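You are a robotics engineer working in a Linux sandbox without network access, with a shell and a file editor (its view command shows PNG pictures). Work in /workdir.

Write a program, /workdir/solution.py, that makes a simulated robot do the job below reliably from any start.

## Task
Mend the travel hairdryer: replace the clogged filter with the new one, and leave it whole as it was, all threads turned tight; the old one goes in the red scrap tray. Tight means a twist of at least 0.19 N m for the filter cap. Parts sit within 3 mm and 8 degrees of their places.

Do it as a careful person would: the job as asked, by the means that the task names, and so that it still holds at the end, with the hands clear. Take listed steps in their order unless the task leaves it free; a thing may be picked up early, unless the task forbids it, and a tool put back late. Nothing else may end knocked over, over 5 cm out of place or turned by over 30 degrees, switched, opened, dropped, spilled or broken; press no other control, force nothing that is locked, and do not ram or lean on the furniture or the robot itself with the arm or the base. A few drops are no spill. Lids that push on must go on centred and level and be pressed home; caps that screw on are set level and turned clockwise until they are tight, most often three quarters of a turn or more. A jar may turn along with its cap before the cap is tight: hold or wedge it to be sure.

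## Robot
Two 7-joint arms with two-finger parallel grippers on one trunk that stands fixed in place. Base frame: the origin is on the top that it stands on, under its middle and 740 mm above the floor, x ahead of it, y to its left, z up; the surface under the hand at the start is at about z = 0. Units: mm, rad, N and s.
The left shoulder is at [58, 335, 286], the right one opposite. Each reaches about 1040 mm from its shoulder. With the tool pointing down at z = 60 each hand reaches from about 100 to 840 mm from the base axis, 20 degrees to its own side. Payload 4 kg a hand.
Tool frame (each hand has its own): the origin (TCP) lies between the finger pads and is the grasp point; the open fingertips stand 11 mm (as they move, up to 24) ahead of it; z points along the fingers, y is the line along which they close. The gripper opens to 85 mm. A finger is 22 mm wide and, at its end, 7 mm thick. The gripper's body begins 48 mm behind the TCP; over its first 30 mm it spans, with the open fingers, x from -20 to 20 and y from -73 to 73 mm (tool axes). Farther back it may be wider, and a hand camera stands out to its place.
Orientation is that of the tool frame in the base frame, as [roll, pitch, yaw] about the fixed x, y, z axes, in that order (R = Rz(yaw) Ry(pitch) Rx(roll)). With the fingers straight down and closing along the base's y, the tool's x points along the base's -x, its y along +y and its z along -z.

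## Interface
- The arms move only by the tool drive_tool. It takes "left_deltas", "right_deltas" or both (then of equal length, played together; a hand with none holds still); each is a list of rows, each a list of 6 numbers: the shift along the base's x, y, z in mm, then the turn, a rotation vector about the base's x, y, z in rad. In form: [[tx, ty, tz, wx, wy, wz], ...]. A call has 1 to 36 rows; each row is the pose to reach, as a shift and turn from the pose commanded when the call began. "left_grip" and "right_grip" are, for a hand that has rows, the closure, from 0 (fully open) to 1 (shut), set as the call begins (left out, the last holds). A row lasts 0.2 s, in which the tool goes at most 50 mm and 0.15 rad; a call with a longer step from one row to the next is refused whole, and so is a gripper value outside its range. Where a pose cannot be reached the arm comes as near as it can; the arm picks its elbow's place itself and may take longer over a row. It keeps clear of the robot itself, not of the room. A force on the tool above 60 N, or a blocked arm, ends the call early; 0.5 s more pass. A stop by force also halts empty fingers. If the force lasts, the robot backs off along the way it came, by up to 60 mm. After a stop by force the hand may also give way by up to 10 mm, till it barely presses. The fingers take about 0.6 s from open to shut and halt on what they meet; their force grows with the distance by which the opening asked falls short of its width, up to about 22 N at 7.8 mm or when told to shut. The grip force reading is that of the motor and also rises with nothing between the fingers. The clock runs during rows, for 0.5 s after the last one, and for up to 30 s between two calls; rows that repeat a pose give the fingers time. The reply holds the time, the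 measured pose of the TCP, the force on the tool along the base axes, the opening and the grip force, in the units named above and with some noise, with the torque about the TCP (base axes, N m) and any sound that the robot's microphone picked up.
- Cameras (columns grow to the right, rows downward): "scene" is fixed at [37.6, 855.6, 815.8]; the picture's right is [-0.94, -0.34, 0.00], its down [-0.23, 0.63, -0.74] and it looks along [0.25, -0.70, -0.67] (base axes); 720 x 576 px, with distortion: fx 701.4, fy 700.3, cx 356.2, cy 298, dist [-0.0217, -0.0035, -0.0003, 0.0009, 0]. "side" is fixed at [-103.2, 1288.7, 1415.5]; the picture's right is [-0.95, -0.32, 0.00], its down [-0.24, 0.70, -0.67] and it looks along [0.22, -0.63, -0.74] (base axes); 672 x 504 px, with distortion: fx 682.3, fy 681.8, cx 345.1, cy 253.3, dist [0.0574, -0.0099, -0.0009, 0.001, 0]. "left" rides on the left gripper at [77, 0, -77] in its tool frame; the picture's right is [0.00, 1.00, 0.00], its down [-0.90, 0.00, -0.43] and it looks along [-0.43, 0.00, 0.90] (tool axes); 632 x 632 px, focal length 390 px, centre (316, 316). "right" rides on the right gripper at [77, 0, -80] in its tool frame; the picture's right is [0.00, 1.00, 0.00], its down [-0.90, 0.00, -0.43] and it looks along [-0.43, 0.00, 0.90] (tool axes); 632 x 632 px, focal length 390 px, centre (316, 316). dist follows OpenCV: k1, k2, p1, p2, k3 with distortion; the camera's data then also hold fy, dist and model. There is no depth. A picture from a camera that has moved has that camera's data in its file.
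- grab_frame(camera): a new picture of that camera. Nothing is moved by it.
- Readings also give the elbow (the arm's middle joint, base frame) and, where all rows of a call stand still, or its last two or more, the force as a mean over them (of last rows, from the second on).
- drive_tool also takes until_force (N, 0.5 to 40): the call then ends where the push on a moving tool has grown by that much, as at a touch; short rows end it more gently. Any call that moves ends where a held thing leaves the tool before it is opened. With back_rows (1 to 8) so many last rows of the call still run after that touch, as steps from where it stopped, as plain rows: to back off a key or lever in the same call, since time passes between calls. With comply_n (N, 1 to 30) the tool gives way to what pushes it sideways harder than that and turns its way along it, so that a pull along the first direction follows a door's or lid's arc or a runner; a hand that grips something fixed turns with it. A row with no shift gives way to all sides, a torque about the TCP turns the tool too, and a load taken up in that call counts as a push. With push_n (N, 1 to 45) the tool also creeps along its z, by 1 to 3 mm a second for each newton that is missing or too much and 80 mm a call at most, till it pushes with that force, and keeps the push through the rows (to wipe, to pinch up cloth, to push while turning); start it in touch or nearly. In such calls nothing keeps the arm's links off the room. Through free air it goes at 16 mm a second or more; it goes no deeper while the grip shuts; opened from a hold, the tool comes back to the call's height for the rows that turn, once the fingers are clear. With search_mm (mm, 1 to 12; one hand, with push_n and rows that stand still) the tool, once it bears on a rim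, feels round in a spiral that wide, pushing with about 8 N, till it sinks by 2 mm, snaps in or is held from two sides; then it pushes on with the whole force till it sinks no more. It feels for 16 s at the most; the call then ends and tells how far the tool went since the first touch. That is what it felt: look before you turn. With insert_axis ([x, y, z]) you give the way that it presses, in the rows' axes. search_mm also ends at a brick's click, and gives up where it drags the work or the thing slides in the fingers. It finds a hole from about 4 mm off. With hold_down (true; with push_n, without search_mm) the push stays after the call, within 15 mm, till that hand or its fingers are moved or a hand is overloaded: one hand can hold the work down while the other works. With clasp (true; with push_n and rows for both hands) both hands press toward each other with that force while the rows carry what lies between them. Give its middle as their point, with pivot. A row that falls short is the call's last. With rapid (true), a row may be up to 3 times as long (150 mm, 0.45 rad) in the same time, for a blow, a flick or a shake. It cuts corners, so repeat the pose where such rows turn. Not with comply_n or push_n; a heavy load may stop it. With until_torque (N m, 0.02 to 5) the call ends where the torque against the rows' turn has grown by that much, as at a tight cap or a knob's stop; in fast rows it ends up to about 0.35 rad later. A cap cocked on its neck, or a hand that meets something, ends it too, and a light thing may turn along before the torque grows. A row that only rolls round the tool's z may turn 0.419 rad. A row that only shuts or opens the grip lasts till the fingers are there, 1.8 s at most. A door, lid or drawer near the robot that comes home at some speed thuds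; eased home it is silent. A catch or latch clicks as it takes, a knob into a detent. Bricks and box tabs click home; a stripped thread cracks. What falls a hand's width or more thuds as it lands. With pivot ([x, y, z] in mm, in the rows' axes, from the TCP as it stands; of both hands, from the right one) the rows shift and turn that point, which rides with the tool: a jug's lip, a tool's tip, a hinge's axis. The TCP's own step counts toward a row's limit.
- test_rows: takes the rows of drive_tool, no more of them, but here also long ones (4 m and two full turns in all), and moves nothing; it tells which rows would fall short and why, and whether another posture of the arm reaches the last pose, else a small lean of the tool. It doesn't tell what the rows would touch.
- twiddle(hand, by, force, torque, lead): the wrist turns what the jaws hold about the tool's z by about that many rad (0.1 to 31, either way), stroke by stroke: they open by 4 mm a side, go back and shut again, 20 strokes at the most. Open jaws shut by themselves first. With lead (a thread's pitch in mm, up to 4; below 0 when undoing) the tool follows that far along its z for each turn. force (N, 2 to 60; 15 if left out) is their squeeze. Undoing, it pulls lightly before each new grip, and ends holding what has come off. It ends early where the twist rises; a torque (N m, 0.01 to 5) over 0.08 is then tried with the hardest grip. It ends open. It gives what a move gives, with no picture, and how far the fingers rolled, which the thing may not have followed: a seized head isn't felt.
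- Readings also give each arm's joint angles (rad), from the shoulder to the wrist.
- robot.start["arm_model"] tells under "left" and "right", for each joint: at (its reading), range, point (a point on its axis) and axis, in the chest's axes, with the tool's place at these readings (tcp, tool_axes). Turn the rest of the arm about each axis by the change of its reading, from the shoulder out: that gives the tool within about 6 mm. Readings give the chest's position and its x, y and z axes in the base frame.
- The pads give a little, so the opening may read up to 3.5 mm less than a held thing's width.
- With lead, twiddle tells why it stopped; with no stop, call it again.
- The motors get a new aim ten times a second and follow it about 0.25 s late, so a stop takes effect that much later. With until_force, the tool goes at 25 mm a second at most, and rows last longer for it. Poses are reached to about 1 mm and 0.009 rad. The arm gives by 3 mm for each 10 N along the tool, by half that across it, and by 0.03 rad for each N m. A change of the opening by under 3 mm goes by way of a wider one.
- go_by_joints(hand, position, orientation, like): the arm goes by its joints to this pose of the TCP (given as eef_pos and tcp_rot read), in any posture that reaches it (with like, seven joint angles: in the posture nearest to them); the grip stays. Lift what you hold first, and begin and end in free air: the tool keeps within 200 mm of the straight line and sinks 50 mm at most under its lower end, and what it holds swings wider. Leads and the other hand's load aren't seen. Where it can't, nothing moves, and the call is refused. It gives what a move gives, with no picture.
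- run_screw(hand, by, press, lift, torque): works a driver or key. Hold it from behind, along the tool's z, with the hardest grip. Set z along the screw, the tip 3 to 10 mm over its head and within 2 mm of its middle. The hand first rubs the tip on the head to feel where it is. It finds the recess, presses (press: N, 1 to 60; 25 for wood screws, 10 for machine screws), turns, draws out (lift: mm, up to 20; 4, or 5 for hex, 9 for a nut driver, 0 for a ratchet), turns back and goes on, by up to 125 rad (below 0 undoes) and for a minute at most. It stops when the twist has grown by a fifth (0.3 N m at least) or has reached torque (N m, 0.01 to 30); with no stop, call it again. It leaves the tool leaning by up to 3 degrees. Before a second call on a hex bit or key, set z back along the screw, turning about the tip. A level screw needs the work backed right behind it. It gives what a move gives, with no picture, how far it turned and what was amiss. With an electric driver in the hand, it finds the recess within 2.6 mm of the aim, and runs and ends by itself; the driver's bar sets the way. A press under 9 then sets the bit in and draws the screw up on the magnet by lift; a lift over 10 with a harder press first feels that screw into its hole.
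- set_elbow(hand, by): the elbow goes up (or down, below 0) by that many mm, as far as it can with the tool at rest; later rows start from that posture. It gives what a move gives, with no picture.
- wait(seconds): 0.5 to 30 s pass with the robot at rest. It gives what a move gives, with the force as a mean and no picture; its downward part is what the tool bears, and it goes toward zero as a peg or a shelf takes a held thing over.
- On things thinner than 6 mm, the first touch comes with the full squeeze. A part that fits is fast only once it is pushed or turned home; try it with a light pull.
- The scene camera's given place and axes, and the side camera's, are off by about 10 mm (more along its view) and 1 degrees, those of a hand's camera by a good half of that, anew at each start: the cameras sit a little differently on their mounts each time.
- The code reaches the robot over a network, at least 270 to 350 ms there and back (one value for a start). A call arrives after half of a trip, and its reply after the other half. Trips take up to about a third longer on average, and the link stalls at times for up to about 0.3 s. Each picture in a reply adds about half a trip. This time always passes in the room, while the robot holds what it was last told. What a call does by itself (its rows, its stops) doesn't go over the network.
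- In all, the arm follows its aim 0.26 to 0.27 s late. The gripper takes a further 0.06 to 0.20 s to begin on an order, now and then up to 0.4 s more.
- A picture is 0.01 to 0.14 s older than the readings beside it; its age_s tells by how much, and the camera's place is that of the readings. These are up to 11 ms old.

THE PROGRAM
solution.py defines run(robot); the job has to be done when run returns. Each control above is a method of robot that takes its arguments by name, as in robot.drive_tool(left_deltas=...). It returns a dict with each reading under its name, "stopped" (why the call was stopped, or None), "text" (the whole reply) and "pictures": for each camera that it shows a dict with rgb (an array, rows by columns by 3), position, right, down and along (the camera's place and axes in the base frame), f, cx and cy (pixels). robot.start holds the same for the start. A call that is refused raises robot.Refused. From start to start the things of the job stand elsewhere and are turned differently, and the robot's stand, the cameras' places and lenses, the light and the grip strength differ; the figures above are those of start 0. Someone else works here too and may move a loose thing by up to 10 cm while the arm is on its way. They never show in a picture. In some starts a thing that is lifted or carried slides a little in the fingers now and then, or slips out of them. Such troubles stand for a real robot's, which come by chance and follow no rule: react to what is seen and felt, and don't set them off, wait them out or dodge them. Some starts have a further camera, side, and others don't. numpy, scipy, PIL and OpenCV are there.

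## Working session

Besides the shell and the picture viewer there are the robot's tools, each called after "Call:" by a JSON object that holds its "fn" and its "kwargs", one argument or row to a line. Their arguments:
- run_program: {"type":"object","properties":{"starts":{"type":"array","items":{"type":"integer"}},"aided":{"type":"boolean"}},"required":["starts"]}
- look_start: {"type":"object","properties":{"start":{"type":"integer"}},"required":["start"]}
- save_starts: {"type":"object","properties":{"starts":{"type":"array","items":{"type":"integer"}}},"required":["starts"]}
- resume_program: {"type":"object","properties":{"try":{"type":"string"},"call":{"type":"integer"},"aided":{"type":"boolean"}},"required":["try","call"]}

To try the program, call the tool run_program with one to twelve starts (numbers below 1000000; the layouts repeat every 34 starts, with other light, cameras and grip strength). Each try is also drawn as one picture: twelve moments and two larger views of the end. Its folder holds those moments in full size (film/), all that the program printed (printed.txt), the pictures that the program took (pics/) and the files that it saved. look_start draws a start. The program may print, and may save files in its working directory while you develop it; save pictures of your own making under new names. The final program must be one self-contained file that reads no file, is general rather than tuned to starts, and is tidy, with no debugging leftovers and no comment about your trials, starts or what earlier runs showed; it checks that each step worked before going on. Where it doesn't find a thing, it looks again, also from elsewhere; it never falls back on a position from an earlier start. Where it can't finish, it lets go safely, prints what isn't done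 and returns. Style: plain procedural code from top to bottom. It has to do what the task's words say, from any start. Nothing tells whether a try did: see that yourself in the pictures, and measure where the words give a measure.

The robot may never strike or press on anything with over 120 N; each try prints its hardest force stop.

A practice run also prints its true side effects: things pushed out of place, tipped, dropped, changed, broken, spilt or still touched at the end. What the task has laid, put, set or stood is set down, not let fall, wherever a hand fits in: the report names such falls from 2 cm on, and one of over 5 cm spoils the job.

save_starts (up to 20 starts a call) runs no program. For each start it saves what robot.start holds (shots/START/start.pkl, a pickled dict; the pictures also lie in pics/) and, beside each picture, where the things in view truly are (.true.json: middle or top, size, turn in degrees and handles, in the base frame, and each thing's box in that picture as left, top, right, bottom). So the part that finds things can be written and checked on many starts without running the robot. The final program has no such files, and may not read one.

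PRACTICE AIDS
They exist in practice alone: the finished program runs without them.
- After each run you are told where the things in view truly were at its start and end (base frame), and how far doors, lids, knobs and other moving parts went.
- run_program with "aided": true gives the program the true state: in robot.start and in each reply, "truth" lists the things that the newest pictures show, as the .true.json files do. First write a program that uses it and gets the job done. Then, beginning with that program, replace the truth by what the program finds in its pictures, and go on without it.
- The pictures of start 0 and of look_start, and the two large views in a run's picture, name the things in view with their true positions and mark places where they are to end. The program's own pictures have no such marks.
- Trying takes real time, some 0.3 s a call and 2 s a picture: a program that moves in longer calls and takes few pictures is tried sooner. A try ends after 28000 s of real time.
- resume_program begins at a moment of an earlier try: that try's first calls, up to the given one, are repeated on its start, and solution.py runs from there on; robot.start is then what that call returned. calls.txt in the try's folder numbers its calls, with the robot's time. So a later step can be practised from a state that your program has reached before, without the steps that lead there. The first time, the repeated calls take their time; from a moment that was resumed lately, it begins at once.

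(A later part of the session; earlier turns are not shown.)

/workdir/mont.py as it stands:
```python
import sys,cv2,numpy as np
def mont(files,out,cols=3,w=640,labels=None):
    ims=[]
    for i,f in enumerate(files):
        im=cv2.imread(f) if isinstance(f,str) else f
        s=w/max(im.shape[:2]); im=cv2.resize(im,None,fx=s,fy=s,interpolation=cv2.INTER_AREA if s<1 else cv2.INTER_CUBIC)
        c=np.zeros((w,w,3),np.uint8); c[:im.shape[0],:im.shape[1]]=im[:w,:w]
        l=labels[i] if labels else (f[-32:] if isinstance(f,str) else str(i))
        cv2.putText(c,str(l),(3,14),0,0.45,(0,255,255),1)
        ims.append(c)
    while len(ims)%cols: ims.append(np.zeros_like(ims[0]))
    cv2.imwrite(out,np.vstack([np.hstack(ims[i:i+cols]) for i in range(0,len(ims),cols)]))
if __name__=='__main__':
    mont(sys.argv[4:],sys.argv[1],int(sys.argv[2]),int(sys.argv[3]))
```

```bash
cd /workdir; grep -v "^   snap" runs/008_start17/printed.txt | sed 's/the force on the tool changed.*got/FORCE/' | cut -c1-190 | head -150
```

```text
   6.0 drive right p[320.3, -330.2, 399.6] r[-3.14, 0.002, 0.0] F[-0.2, 0.0, 0.1] w85.2 q[0.613, -0.166, 0.503, 1.693, 0.077, 1.595, -0.113]  
  13.3 drive left p[244.1, 147.1, 401.0] r[-3.136, 0.002, -0.785] F[0.1, -0.6, 0.0] w84.9 q[-0.382, -0.209, -0.888, 1.655, -0.157, 1.62, 0.284]  
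  16.2 drive left p[321.4, 328.3, 398.6] r[3.142, -0.004, 0.002] F[0.6, 0.0, 0.5] w84.9 q[-0.649, -0.138, -0.534, 1.669, -0.07, 1.588, 0.115]  
  19.0 drive left p[242.9, 512.9, 399.9] r[3.136, -0.002, 0.785] F[0.1, 0.3, 0.5] w84.9 q[-1.019, -0.133, -0.183, 1.679, -0.03, 1.59, 0.052]  
  21.8 drive left p[60.3, 591.5, 401.4] r[3.137, 0.0, 1.571] F[0.2, -0.1, -0.4] w84.9 q[-1.312, -0.136, 0.223, 1.679, 0.024, 1.595, -0.037]  
  24.6 drive left p[150.0, 553.2, 284.6] r[-3.138, 0.0, 1.173] F[-0.7, 0.0, -0.1] w84.9 q[-1.131, -0.131, 0.049, 2.056, 0.01, 1.216, 0.002]  
  28.5 drive left p[151.5, 553.5, 214.8] r[3.138, -0.002, -0.124] F[0.7, -0.4, -0.5] w84.9 q[-1.004, -0.038, 0.182, 2.227, 0.005, 0.956, 1.307]  
  31.3 drive left p[118.6, 533.2, 250.3] r[-3.138, -0.003, 0.529] F[0.6, -0.4, 0.4] w84.9 q[-1.19, -0.173, 0.087, 2.206, 0.017, 1.103, 0.742]  
  35.1 drive left p[162.2, 518.3, 214.9] r[-3.14, -0.002, 1.824] F[0.0, -0.1, 0.3] w84.9 q[-1.234, -0.101, -0.143, 2.279, -0.014, 0.962, -0.724]  
  38.1 drive left p[153.3, 552.1, 214.3] r[-3.14, 0.001, 2.471] F[-0.1, -0.8, -0.3] w84.9 q[-1.293, -0.031, -0.108, 2.222, -0.007, 0.953, -1.283]  
  42.2 drive left p[153.2, 553.4, 189.5] r[3.142, 0.004, 1.177] F[-0.9, 0.0, -0.2] w84.9 q[-1.204, 0.017, -0.021, 2.274, 0.0, 0.853, 0.007]  
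  43.8 drive left p[153.0, 553.4, 184.2] r[3.142, 0.004, 1.178] F[-0.4, -0.1, -0.6] w84.9 q[-1.203, 0.028, -0.021, 2.286, 0.0, 0.831, 0.005]  
  45.9 drive left p[153.4, 553.4, 161.5] r[3.142, 0.004, 1.177] F[-0.2, 0.5, 0.5] w84.9 q[-1.197, 0.08, -0.017, 2.332, 0.002, 0.733, 0.002]  
 112.1 twiddle left p[153.5, 550.2, 171.8] r[3.126, -0.003, -2.318] F[-0.1, -0.6, 0.7] w56.4 q[-0.682, 0.035, 0.49, 2.337, 0.0, 0.771, -2.791] it has come off its thread and is still held ['
 114.8 drive left p[154.4, 550.5, 202.2] r[3.126, -0.003, -2.318] F[0.0, 0.5, -0.1] w56.4 q[-0.667, -0.035, 0.476, 2.271, 0.042, 0.901, -2.848]  
 115.8 drive left p[153.5, 550.1, 230.6] r[3.138, -0.005, -2.318] F[-0.1, -0.2, 0.0] w56.4 q[-0.663, -0.086, 0.469, 2.203, 0.052, 1.019, -2.861]  
spot [300. 433.]
   pose left [158.   0.] room 23 cost 2
 119.9 drive left p[300.5, 432.7, 220.9] r[-3.138, 0.0, 2.767] F[-0.2, 0.0, 0.9] w56.4 q[-0.286, 0.002, 0.126, 2.164, -0.003, 0.977, -2.353]  
 122.3 drive left p[298.7, 431.7, 45.3] r[-3.14, 0.0, 2.767] F[0.2, 0.5, -0.1] w56.4 q[-0.353, 0.468, 0.072, 2.452, -0.147, 0.227, -2.206]  
 125.5 drive left p[301.0, 433.7, 27.1] r[-3.14, -0.002, 2.764] F[-0.3, 0.8, 1.2] w56.4 q[-0.375, 0.536, 0.049, 2.454, -0.162, 0.157, -2.187] stopped in row 11 (left hand): FORCE 
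 127.4 drive left p[301.0, 433.7, 27.1] r[-3.14, 0.0, 2.764] F[0.2, -0.1, -0.4] w70.7 q[-0.375, 0.536, 0.049, 2.454, -0.162, 0.155, -2.187]  
 128.8 drive left p[300.3, 434.0, 83.6] r[3.141, 0.002, 2.765] F[0.1, -0.4, 0.2] w70.7 q[-0.297, 0.337, 0.145, 2.409, -0.124, 0.401, -2.217]  
 132.6 drive left p[151.1, 551.6, 205.5] r[3.14, 0.003, 2.176] F[-0.7, 0.0, 0.0] w84.7 q[-0.363, -0.061, 0.801, 2.269, 0.051, 0.916, -1.044]  
 136.0 drive left p[151.0, 552.4, 204.9] r[3.138, 0.004, 1.177] F[-0.8, 0.3, 0.1] w84.7 q[-0.258, -0.065, 0.908, 2.269, 0.059, 0.918, -0.049]  
 137.7 drive left p[152.5, 551.1, 190.0] r[3.14, 0.004, 1.177] F[0.6, 0.3, 0.8] w84.7 q[-0.264, -0.019, 0.925, 2.302, 0.017, 0.855, 0.0]  
 138.9 drive left p[153.6, 551.9, 190.1] r[3.138, 0.002, 1.177] F[-0.5, -0.2, -0.3] w84.7 q[-0.264, -0.016, 0.927, 2.3, 0.012, 0.853, 0.003]  
 141.0 drive left p[153.8, 551.9, 191.1] r[3.138, 0.004, 1.177] F[0.4, -0.6, -0.1] w53.9 q[-0.262, -0.019, 0.925, 2.299, 0.016, 0.859, 0.0]  
 142.9 drive left p[153.7, 552.1, 170.5] r[3.138, 0.004, 1.177] F[-0.5, 0.3, -0.2] w53.9 q[-0.293, 0.054, 0.944, 2.34, -0.066, 0.775, 0.106]  
 145.0 drive left p[153.9, 552.2, 170.7] r[3.138, 0.002, 1.177] F[-0.8, 0.3, 0.2] w38.5 q[-0.291, 0.052, 0.944, 2.34, -0.066, 0.775, 0.106]  
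 147.2 drive left p[154.6, 551.9, 181.3] r[3.138, 0.002, 1.177] F[0.1, 0.5, -0.4] w38.5 q[-0.274, 0.014, 0.934, 2.318, -0.021, 0.819, 0.045]  
 148.5 drive left p[154.3, 550.8, 230.0] r[3.138, 0.004, 1.177] F[0.2, -0.6, -0.2] w38.5 q[-0.244, -0.129, 0.852, 2.211, 0.11, 1.021, -0.143]  
   pose left [96. 16.] room 14 cost 37
 151.4 drive left p[39.3, 501.8, 221.9] r[3.142, 0.279, 1.675] F[0.2, -0.5, 0.3] w38.5 q[-0.503, -0.035, 1.189, 2.222, 0.037, 1.211, -0.007]  
 153.6 drive left p[41.1, 502.1, 89.5] r[3.142, 0.278, 1.673] F[0.1, -0.6, 0.0] w38.5 q[-0.99, 0.463, 0.918, 2.447, -0.454, 0.74, 0.62]  
 155.2 drive left p[41.7, 502.7, 60.3] r[3.14, 0.276, 1.672] F[-0.1, -0.6, 0.7] w38.5 q[-1.089, 0.553, 0.803, 2.471, -0.586, 0.639, 0.733]  
 158.6 drive left p[40.9, 504.0, 40.0] r[3.141, 0.276, 1.672] F[0.4, 0.2, 0.9] w38.5 q[-1.159, 0.616, 0.717, 2.482, -0.679, 0.569, 0.806] stopped in row 12 (left hand): FORCE 
 160.4 drive left p[40.9, 503.9, 40.0] r[3.141, 0.276, 1.672] F[-0.2, 0.2, -0.3] w52.2 q[-1.159, 0.616, 0.717, 2.482, -0.679, 0.569, 0.806]  
 161.9 drive left p[40.2, 503.3, 94.6] r[3.14, 0.281, 1.674] F[0.2, 0.9, -0.3] w52.2 q[-0.984, 0.447, 0.923, 2.435, -0.428, 0.761, 0.593]  
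 164.1 drive left p[40.3, 504.2, 220.1] r[3.14, 0.279, 1.674] F[-0.5, -0.1, -0.3] w84.8 q[-0.597, -0.007, 1.11, 2.218, 0.016, 1.204, 0.024]  
 166.9 drive left p[153.6, 551.2, 200.2] r[3.138, 0.007, 2.175] F[-0.7, 0.3, -0.8] w84.8 q[-0.747, -0.026, 0.435, 2.271, 0.005, 0.895, -0.998]  
 170.5 drive left p[154.6, 551.2, 199.8] r[3.14, 0.007, 1.176] F[0.0, 0.1, 0.1] w84.8 q[-0.679, -0.021, 0.492, 2.269, 0.01, 0.899, -0.01]  
   pose left [154. -24.] room 24 cost 30
 175.4 drive left p[211.2, 381.8, 220.6] r[3.136, -0.414, 2.695] F[-0.1, -0.7, 0.5] w84.8 q[-1.948, -0.312, -1.628, 2.19, -0.014, 1.223, -2.325]  
 177.7 drive left p[212.4, 381.3, 76.3] r[3.14, -0.417, 2.693] F[-1.2, 0.4, -0.3] w55.6 q[-2.471, -0.665, -2.115, 2.407, -0.407, 0.719, -2.0]  
 179.3 drive left p[211.3, 381.3, 57.5] r[3.138, -0.415, 2.691] F[-0.1, -0.7, 0.4] w55.6 q[-2.524, -0.712, -2.18, 2.428, -0.482, 0.649, -1.946]  
 180.6 drive left p[212.6, 382.4, 57.1] r[3.138, -0.412, 2.693] F[0.5, 0.6, 0.1] w55.6 q[-2.529, -0.712, -2.18, 2.426, -0.483, 0.648, -1.941]  
 181.9 drive left p[211.7, 383.5, 57.0] r[3.138, -0.412, 2.693] F[-0.2, 1.0, 0.2] w55.6 q[-2.532, -0.712, -2.178, 2.429, -0.483, 0.644, -1.937]  
 184.1 drive left p[211.6, 384.9, 31.0] r[3.138, -0.414, 2.693] F[0.2, -1.3, 0.5] w55.6 q[-2.62, -0.773, -2.293, 2.443, -0.572, 0.548, -1.885]  
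 186.4 drive left p[211.7, 384.8, 31.1] r[3.138, -0.414, 2.693] F[0.0, 0.1, -0.4] w0.0 q[-2.62, -0.773, -2.293, 2.445, -0.572, 0.546, -1.885]  
 188.5 drive left p[212.2, 384.5, 56.5] r[3.138, -0.412, 2.693] F[-0.5, 0.0, -0.5] w0.0 q[-2.538, -0.714, -2.18, 2.429, -0.489, 0.641, -1.929]  
LOST new filter t: 188.5
left_eef_pos: [212.2, 384.5, 56.5]
left_tcp_rot: [3.138, -0.412, 2.693]
left_wrist_force: [-0.5, 0.0, -0.5]
left_moment: [-0.02, -0.02, 0.0]
left_gripper_width: 0.0
left_grasp_force: 28.0
left_joint angles: [-2.538, -0.714, -2.18, 2.429, -0.489, 0.641, -1.929]
left_elbow: [283.3, 158.8, 601.9]
right_eef_pos: [320.6, -330.0, 399.5]
right_tcp_rot: [-3.14, 0.005, 0.002]
right_wrist_force: [-0.3, -0.7, 0.1]
right_moment: [0.0, 0.0, 0.0]
right_gripper_width: 85.2
right_grasp_force: 0.0
right_joint angles: [0.611, -0.162, 0.501, 1.691, 0.077, 1.597, -0.112]
right_elbow: [7.8, -371.2, 700.4]
left joints allow a turn about the tool's z of: [5.76, -2.269]
chest position: [-0.0, 0.1, 285.7]
chest axes: [[1.0, 0.0, 0.0], [0.0, 1.0, 0.0], [0.0, 0.0, 1.0]]
 194.3 drive left p[212.3, 386.4, 251.2] r[3.138, -0.409, 2.695] F[-0.2, -0.4, 0.6] w85.1 q[-1.805, -0.244, -1.511, 2.122, 0.044, 1.33, -2.379]  
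 197.5 drive left p[212.3, 384.2, 250.9] r[3.135, 0.002, 1.691] F[0.2, -0.2, 0.0] w85.1 q[-0.963, -0.34, -0.396, 2.283, -0.145, 1.173, -1.047]  
   pose left [-15.  32.] room 28 cost 34
 202.9 drive left p[154.7, 305.1, 219.6] r[-3.14, 0.565, -0.256] F[0.2, 0.2, -0.7] w85.1 q[-0.297, 0.141, -0.606, 2.244, 0.044, 1.347, -0.093]  
 205.2 drive left p[152.8, 302.2, 76.7] r[3.141, 0.571, -0.253] F[0.5, 0.0, 0.0] w56.3 q[-0.112, 0.604, -0.499, 2.435, 0.291, 0.766, -0.412]  
 206.8 drive left p[154.4, 303.2, 56.1] r[3.142, 0.567, -0.253] F[-0.2, -0.1, 0.5] w56.3 q[-0.079, 0.672, -0.452, 2.443, 0.34, 0.688, -0.443]  
 208.1 drive left p[155.8, 304.8, 57.4] r[3.142, 0.565, -0.253] F[-0.4, -0.3, -0.2] w56.3 q[-0.086, 0.665, -0.452, 2.443, 0.342, 0.693, -0.438]  
 209.4 drive left p[155.7, 304.8, 57.3] r[3.142, 0.565, -0.253] F[0.1, -0.6, 0.2] w56.3 q[-0.084, 0.665, -0.452, 2.443, 0.342, 0.693, -0.438]  
 211.7 drive left p[154.7, 306.4, 32.1] r[3.142, 0.567, -0.253] F[0.1, -0.2, -0.3] w56.3 q[-0.042, 0.75, -0.386, 2.454, 0.401, 0.595, -0.475]  
 213.8 drive left p[154.9, 306.4, 32.5] r[3.142, 0.566, -0.254] F[-0.5, -0.9, -0.4] w38.0 q[-0.042, 0.749, -0.387, 2.454, 0.401, 0.597, -0.475]  
 215.8 drive left p[153.8, 306.2, 58.1] r[3.142, 0.566, -0.254] F[0.8, -0.7, -0.2] w38.0 q[-0.099, 0.665, -0.468, 2.449, 0.354, 0.695, -0.452]  
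spot [320. 322.]
   pose left [253.  32.] room 53 cost 34
 220.8 drive left p[320.4, 321.2, 220.3] r[3.136, 0.562, -1.867] F[-1.0, 0.6, -0.2] w38.0 q[-0.182, 0.227, -0.97, 2.215, 0.719, 1.223, 0.66]  
 223.2 drive left p[318.4, 320.5, 50.9] r[3.135, 0.564, -1.866] F[-0.2, -0.9, 0.2] w38.0 q[0.173, 0.768, -0.684, 2.419, 1.258, 1.018, -0.113]  
 226.6 drive left p[320.2, 321.4, 32.3] r[3.135, 0.562, -1.866] F[-0.8, -0.6, -0.4] w38.0 q[0.183, 0.834, -0.66, 2.423, 1.333, 1.014, -0.187] stopped in row 13 (left hand): FORCE 
 228.5 drive left p[320.2, 321.5, 32.3] r[3.135, 0.562, -1.866] F[-0.4, 0.7, 0.0] w52.2 q[0.183, 0.834, -0.66, 2.423, 1.333, 1.014, -0.187]  
 230.0 drive left p[319.0, 321.7, 87.0] r[3.137, 0.562, -1.864] F[0.2, -0.1, -0.4] w52.2 q[0.106, 0.644, -0.756, 2.402, 1.129, 1.045, 0.044]  
   pose left [223.  -0.] room 44 cost 3
 235.0 drive left p[320.0, 321.4, 220.0] r[-3.138, 0.005, -2.386] F[-1.1, 0.0, 0.9] w85.4 q[-0.565, 0.014, -0.595, 2.157, 0.012, 0.967, 2.349]  
 237.2 drive left p[317.3, 323.1, 75.2] r[3.14, 0.0, -2.384] F[0.2, -0.7, 0.2] w56.6 q[-0.305, 0.4, -0.414, 2.416, 0.426, 0.391, 1.906]  
 238.8 drive left p[317.6, 323.1, 56.0] r[3.141, 0.002, -2.384] F[-0.1, 0.7, 0.2] w56.6 q[-0.232, 0.456, -0.33, 2.436, 0.499, 0.305, 1.84]  
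 240.1 drive left p[321.5, 320.8, 56.6] r[3.141, 0.004, -2.386] F[-0.3, 0.6, 0.6] w56.6 q[-0.223, 0.457, -0.33, 2.428, 0.496, 0.311, 1.834]  
 241.4 drive left p[320.3, 320.7, 57.3] r[-3.141, 0.003, -2.384] F[-1.2, 0.6, 1.0] w56.6 q[-0.227, 0.454, -0.333, 2.429, 0.494, 0.312, 1.836]  
 243.7 drive left p[320.2, 320.5, 32.3] r[-3.141, 0.004, -2.386] F[-0.4, 0.3, 0.1] w56.6 q[-0.122, 0.529, -0.204, 2.454, 0.571, 0.195, 1.768]  
 245.8 drive left p[320.1, 320.6, 32.3] r[-3.141, 0.004, -2.386] F[0.7, -0.5, -0.7] w38.2 q[-0.122, 0.529, -0.204, 2.454, 0.572, 0.195, 1.766]  
 247.8 drive left p[321.3, 320.0, 57.7] r[3.141, 0.003, -2.384] F[-0.2, -0.3, -0.3] w38.2 q[-0.229, 0.456, -0.342, 2.426, 0.501, 0.318, 1.826]  
 255.5 drive left p[140.5, 519.9, 229.1] r[-3.135, 0.005, 1.178] F[0.2, -0.5, 0.2] w38.2 q[-1.272, -0.143, -0.089, 2.26, -0.007, 1.03, 0.009]  
in hand [ 0.3  0.4 21.1] 0
 257.1 drive left p[153.9, 551.5, 214.8] r[-3.14, 0.007, 1.176] F[0.5, 0.1, -1.1] w38.2 q[-1.264, -0.03, -0.086, 2.218, -0.002, 0.96, 0.002]  
 258.2 drive left p[154.8, 550.6, 178.8] r[-3.138, 0.002, 1.178] F[0.6, -0.6, 0.3] w38.2 q[-1.248, 0.037, -0.086, 2.3, 0.009, 0.806, -0.021]  
 259.5 drive left p[153.8, 551.5, 179.9] r[-3.138, 0.002, 1.178] F[0.0, -0.1, 0.9] w38.2 q[-1.253, 0.035, -0.082, 2.297, 0.009, 0.812, -0.014]  
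 260.8 drive left p[153.7, 552.6, 181.0] r[-3.138, 0.002, 1.178] F[0.5, -0.6, -0.4] w38.2 q[-1.253, 0.035, -0.082, 2.293, 0.009, 0.817, -0.012]  
 262.1 drive left p[153.8, 552.5, 179.9] r[-3.138, 0.002, 1.178] F[-0.2, 0.1, -1.1] w38.2 q[-1.253, 0.038, -0.08, 2.295, 0.009, 0.812, -0.012]  
 263.4 drive left p[153.9, 552.5, 180.0] r[-3.138, 0.002, 1.178] F[-0.5, -0.5, -0.3] w38.2 q[-1.253, 0.037, -0.08, 2.295, 0.009, 0.812, -0.012]  
 266.1 drive left p[153.6, 552.4, 170.4] r[-3.138, 0.003, 1.178] F[0.0, -0.6, 0.6] w38.2 q[-1.25, 0.059, -0.079, 2.314, 0.01, 0.771, -0.016] stopped in row 9 (left hand): FORCE 
 268.5 drive left p[153.6, 552.5, 170.4] r[-3.138, 0.003, 1.178] F[0.7, 0.0, -0.2] w51.5 q[-1.25, 0.059, -0.079, 2.314, 0.01, 0.771, -0.016]  
 270.0 drive left p[153.2, 553.0, 226.1] r[-3.138, 0.002, 1.178] F[-0.5, -1.1, 0.2] w51.5 q[-1.243, -0.051, -0.063, 2.194, 0.0, 0.998, 0.0]  
 273.2 drive left p[154.2, 551.7, 205.8] r[3.141, 0.0, 2.175] F[0.1, 1.8, -0.3] w85.4 q[-1.248, -0.019, -0.073, 2.241, -0.002, 0.918, -0.998]  
 276.9 drive left p[154.5, 552.6, 205.9] r[3.14, 0.0, 1.178] F[-0.3, -0.2, -0.6] w85.4 q[-1.18, -0.017, -0.003, 2.243, -0.002, 0.918, -0.002]  
   pose left [158.   0.] room 21 cost 2
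 281.7 drive left p[303.2, 434.1, 221.4] r[3.14, -0.005, 2.765] F[-0.6, 0.3, -0.2] w85.4 q[-0.777, 0.023, -0.377, 2.143, 0.016, 0.979, -2.375]  
 283.9 drive left p[303.9, 434.1, 71.0] r[-3.138, -0.004, 2.763] F[0.1, 0.2, 0.1] w75.3 q[-0.658, 0.412, -0.316, 2.395, 0.342, 0.379, -2.717]  
 285.6 drive left p[303.2, 433.3, 51.0] r[3.141, -0.003, 2.763] F[-0.3, 0.3, 0.7] w75.3 q[-0.586, 0.469, -0.236, 2.421, 0.393, 0.284, -2.765]  
 286.8 drive left p[302.1, 434.4, 51.1] r[3.141, -0.003, 2.763] F[0.3, 0.1, -0.4] w75.3 q[-0.564, 0.464, -0.201, 2.424, 0.342, 0.278, -2.709]  
 289.1 drive left p[300.9, 434.9, 26.5] r[3.141, -0.003, 2.763] F[-0.3, 1.7, 0.2] w75.3 q[-0.482, 0.543, -0.091, 2.449, 0.309, 0.161, -2.663]  
 291.2 drive left p[300.9, 434.8, 26.5] r[3.141, -0.003, 2.763] F[0.2, -0.8, -0.1] w56.7 q[-0.48, 0.543, -0.089, 2.449, 0.309, 0.161, -2.663]  
 293.2 drive left p[301.4, 435.6, 50.9] r[3.14, -0.003, 2.763] F[0.2, 0.0, -0.1] w56.7 q[-0.534, 0.461, -0.155, 2.426, 0.271, 0.271, -2.628]  
 297.7 drive left p[141.1, 520.4, 229.0] r[3.14, 0.0, 1.181] F[-0.5, -0.5, -0.2] w56.7 q[-0.977, -0.154, 0.169, 2.269, 0.028, 1.025, -0.052]  
in hand [-1.3  0.4 11. ] 0
 299.3 drive left p[153.0, 552.6, 215.7] r[3.14, 0.002, 1.174] F[-0.1, -0.1, 0.4] w56.7 q[-0.976, -0.042, 0.199, 2.225, 0.009, 0.96, -0.005]  
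 300.4 drive left p[153.2, 552.2, 190.6] r[-3.141, 0.0, 1.173] F[-0.4, 0.5, 1.0] w56.7 q[-0.977, 0.003, 0.206, 2.283, -0.002, 0.855, 0.01]  
 301.7 drive left p[153.2, 553.3, 189.9] r[-3.141, 0.0, 1.174] F[0.1, 0.5, -0.1] w56.7 q[-0.977, 0.009, 0.206, 2.281, -0.003, 0.853, 0.012]  
 306.5 drive left p[152.3, 553.5, 165.7] r[-3.141, 0.002, 1.173] F[-0.1, 0.3, -0.4] w56.7 q[-0.983, 0.063, 0.215, 2.332, -0.021, 0.749, 0.038] stopped in row 19 (left hand): FORCE 
 362.2 twiddle left p[153.0, 554.9, 162.7] r[3.14, 0.005, 0.974] F[-0.5, -1.0, 0.7] w71.1 q[-0.803, 0.075, 0.41, 2.335, -0.044, 0.744, 0.271] the twist at the wrist rose to the torque asked 
 364.4 drive left p[153.1, 555.5, 217.4] r[3.141, 0.004, 0.972] F[-0.6, -0.6, 0.3] w85.2 q[-0.777, -0.044, 0.394, 2.22, 0.021, 0.967, 0.187]  
 367.6 drive left p[153.0, 552.8, 214.9] r[-3.142, -0.002, 2.175] F[0.5, 0.1, -1.3] w85.2 q[-0.82, -0.049, 0.346, 2.234, 0.023, 0.951, -1.023]  
 371.1 drive left p[153.3, 552.6, 215.1] r[-3.14, 0.0, 1.178] F[-0.9, -0.3, 0.5] w85.2 q[-0.759, -0.051, 0.403, 2.234, 0.026, 0.955, -0.031]  
 374.8 drive left p[320.5, 330.5, 400.3] r[-3.133, -0.004, -0.002] F[0.0, -0.3, -0.4] w85.2 q[-0.204, -0.127, -0.173, 1.674, -0.014, 1.59, 0.035]  
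```

View /workdir/runs/008_start17/film.png

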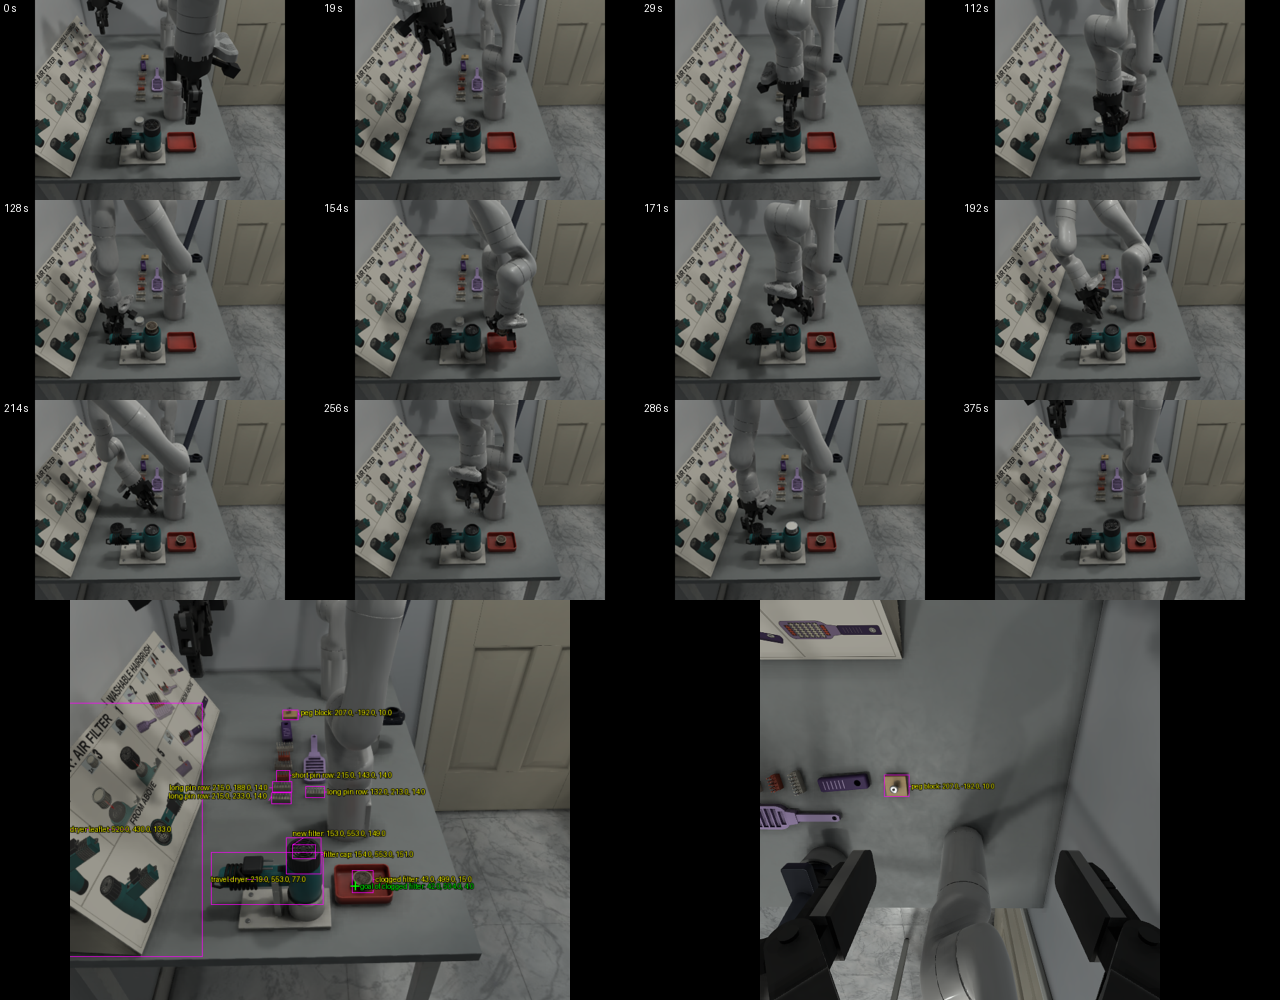

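```bash
cd /workdir; grep "snap" runs/008_start17/printed.txt | sed -n 22,34p | cut -c1-170; cat > gp.py <<'E'
import sys,pickle,cv2,numpy as np
from mont import mont
def load(f): return pickle.load(open(f,'rb'))
def gam(im,g=0.6): return (255*(im[...,::-1]/255.)**g).astype(np.uint8)
if __name__=='__main__':
    fs=sys.argv[4:]
    mont([gam(load(f)[0]['rgb']) for f in fs],sys.argv[1],int(sys.argv[2]),int(sys.argv[3]),labels=[f.replace('runs/','') for f in fs])
E
python3 gp.py my/m1.png 5 400 $(ls runs/008_start17/g*.pkl | head -25); python3 gp.py my/m2.png 5 400 $(ls runs/008_start17/g*.pkl | tail -25)
```

```text
   snap 22 left_clo [('new filter', [212.0, 383.0, 11.0], 0), ('clogged filter', [43.0, 499.0, 15.0], 0), ('filter cap', [302.0, 434.0, 16.0], 0)] [42.0, 504.0, 4.0]
   snap 23 tray_done [('new filter', [212.0, 383.0, 11.0], 0), ('clogged filter', [43.0, 499.0, 15.0], 0), ('filter cap', [302.0, 434.0, 16.0], 0)] [42.0, 504.0, 4.0]
   snap 24 well [('new filter', [212.0, 383.0, 11.0], 0), ('clogged filter', [43.0, 499.0, 15.0], 0), ('filter cap', [302.0, 434.0, 16.0], 0)] [42.0, 504.0, 4.0]
   snap 25 well [('new filter', [212.0, 383.0, 11.0], 0), ('clogged filter', [43.0, 499.0, 15.0], 0), ('filter cap', [302.0, 434.0, 16.0], 0)] [42.0, 504.0, 4.0]
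   snap 26 far_new [('new filter', [212.0, 383.0, 11.0], 0), ('clogged filter', [43.0, 499.0, 15.0], 0), ('filter cap', [302.0, 434.0, 16.0], 0)] [42.0, 504.0, 4.0]
   snap 27 near_new [('new filter', [212.0, 383.0, 11.0], 0), ('clogged filter', [43.0, 499.0, 15.0], 0), ('filter cap', [302.0, 434.0, 16.0], 0)] [42.0, 504.0, 4.0]
   snap 28 grip_new [('new filter', [155.0, 305.0, 11.0], 0), ('clogged filter', [43.0, 499.0, 15.0], 0), ('filter cap', [302.0, 434.0, 16.0], 0)] [42.0, 504.0, 4.0]
   snap 29 lost [('new filter', [155.0, 305.0, 11.0], 0), ('clogged filter', [43.0, 499.0, 15.0], 0), ('filter cap', [302.0, 434.0, 16.0], 0)] [42.0, 504.0, 4.0]
   snap 30 lost [('new filter', [155.0, 305.0, 11.0], 0), ('clogged filter', [43.0, 499.0, 15.0], 0), ('filter cap', [302.0, 434.0, 16.0], 0)] [42.0, 504.0, 4.0]
   snap 31 lost [('new filter', [155.0, 305.0, 11.0], 0), ('clogged filter', [43.0, 499.0, 15.0], 0), ('filter cap', [302.0, 434.0, 16.0], 0)] [42.0, 504.0, 4.0]
   snap 32 lost [('new filter', [155.0, 305.0, 11.0], 0), ('clogged filter', [43.0, 499.0, 15.0], 0), ('filter cap', [302.0, 434.0, 16.0], 0)] [42.0, 504.0, 4.0]
   snap 33 far_new [('new filter', [155.0, 305.0, 11.0], 0), ('clogged filter', [43.0, 499.0, 15.0], 0), ('filter cap', [302.0, 434.0, 16.0], 0)] [42.0, 504.0, 4.0]
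   snap 34 near_new [('new filter', [155.0, 305.0, 11.0], 0), ('clogged filter', [43.0, 499.0, 15.0], 0), ('filter cap', [302.0, 434.0, 16.0], 0)] [42.0, 504.0, 4.0]
```

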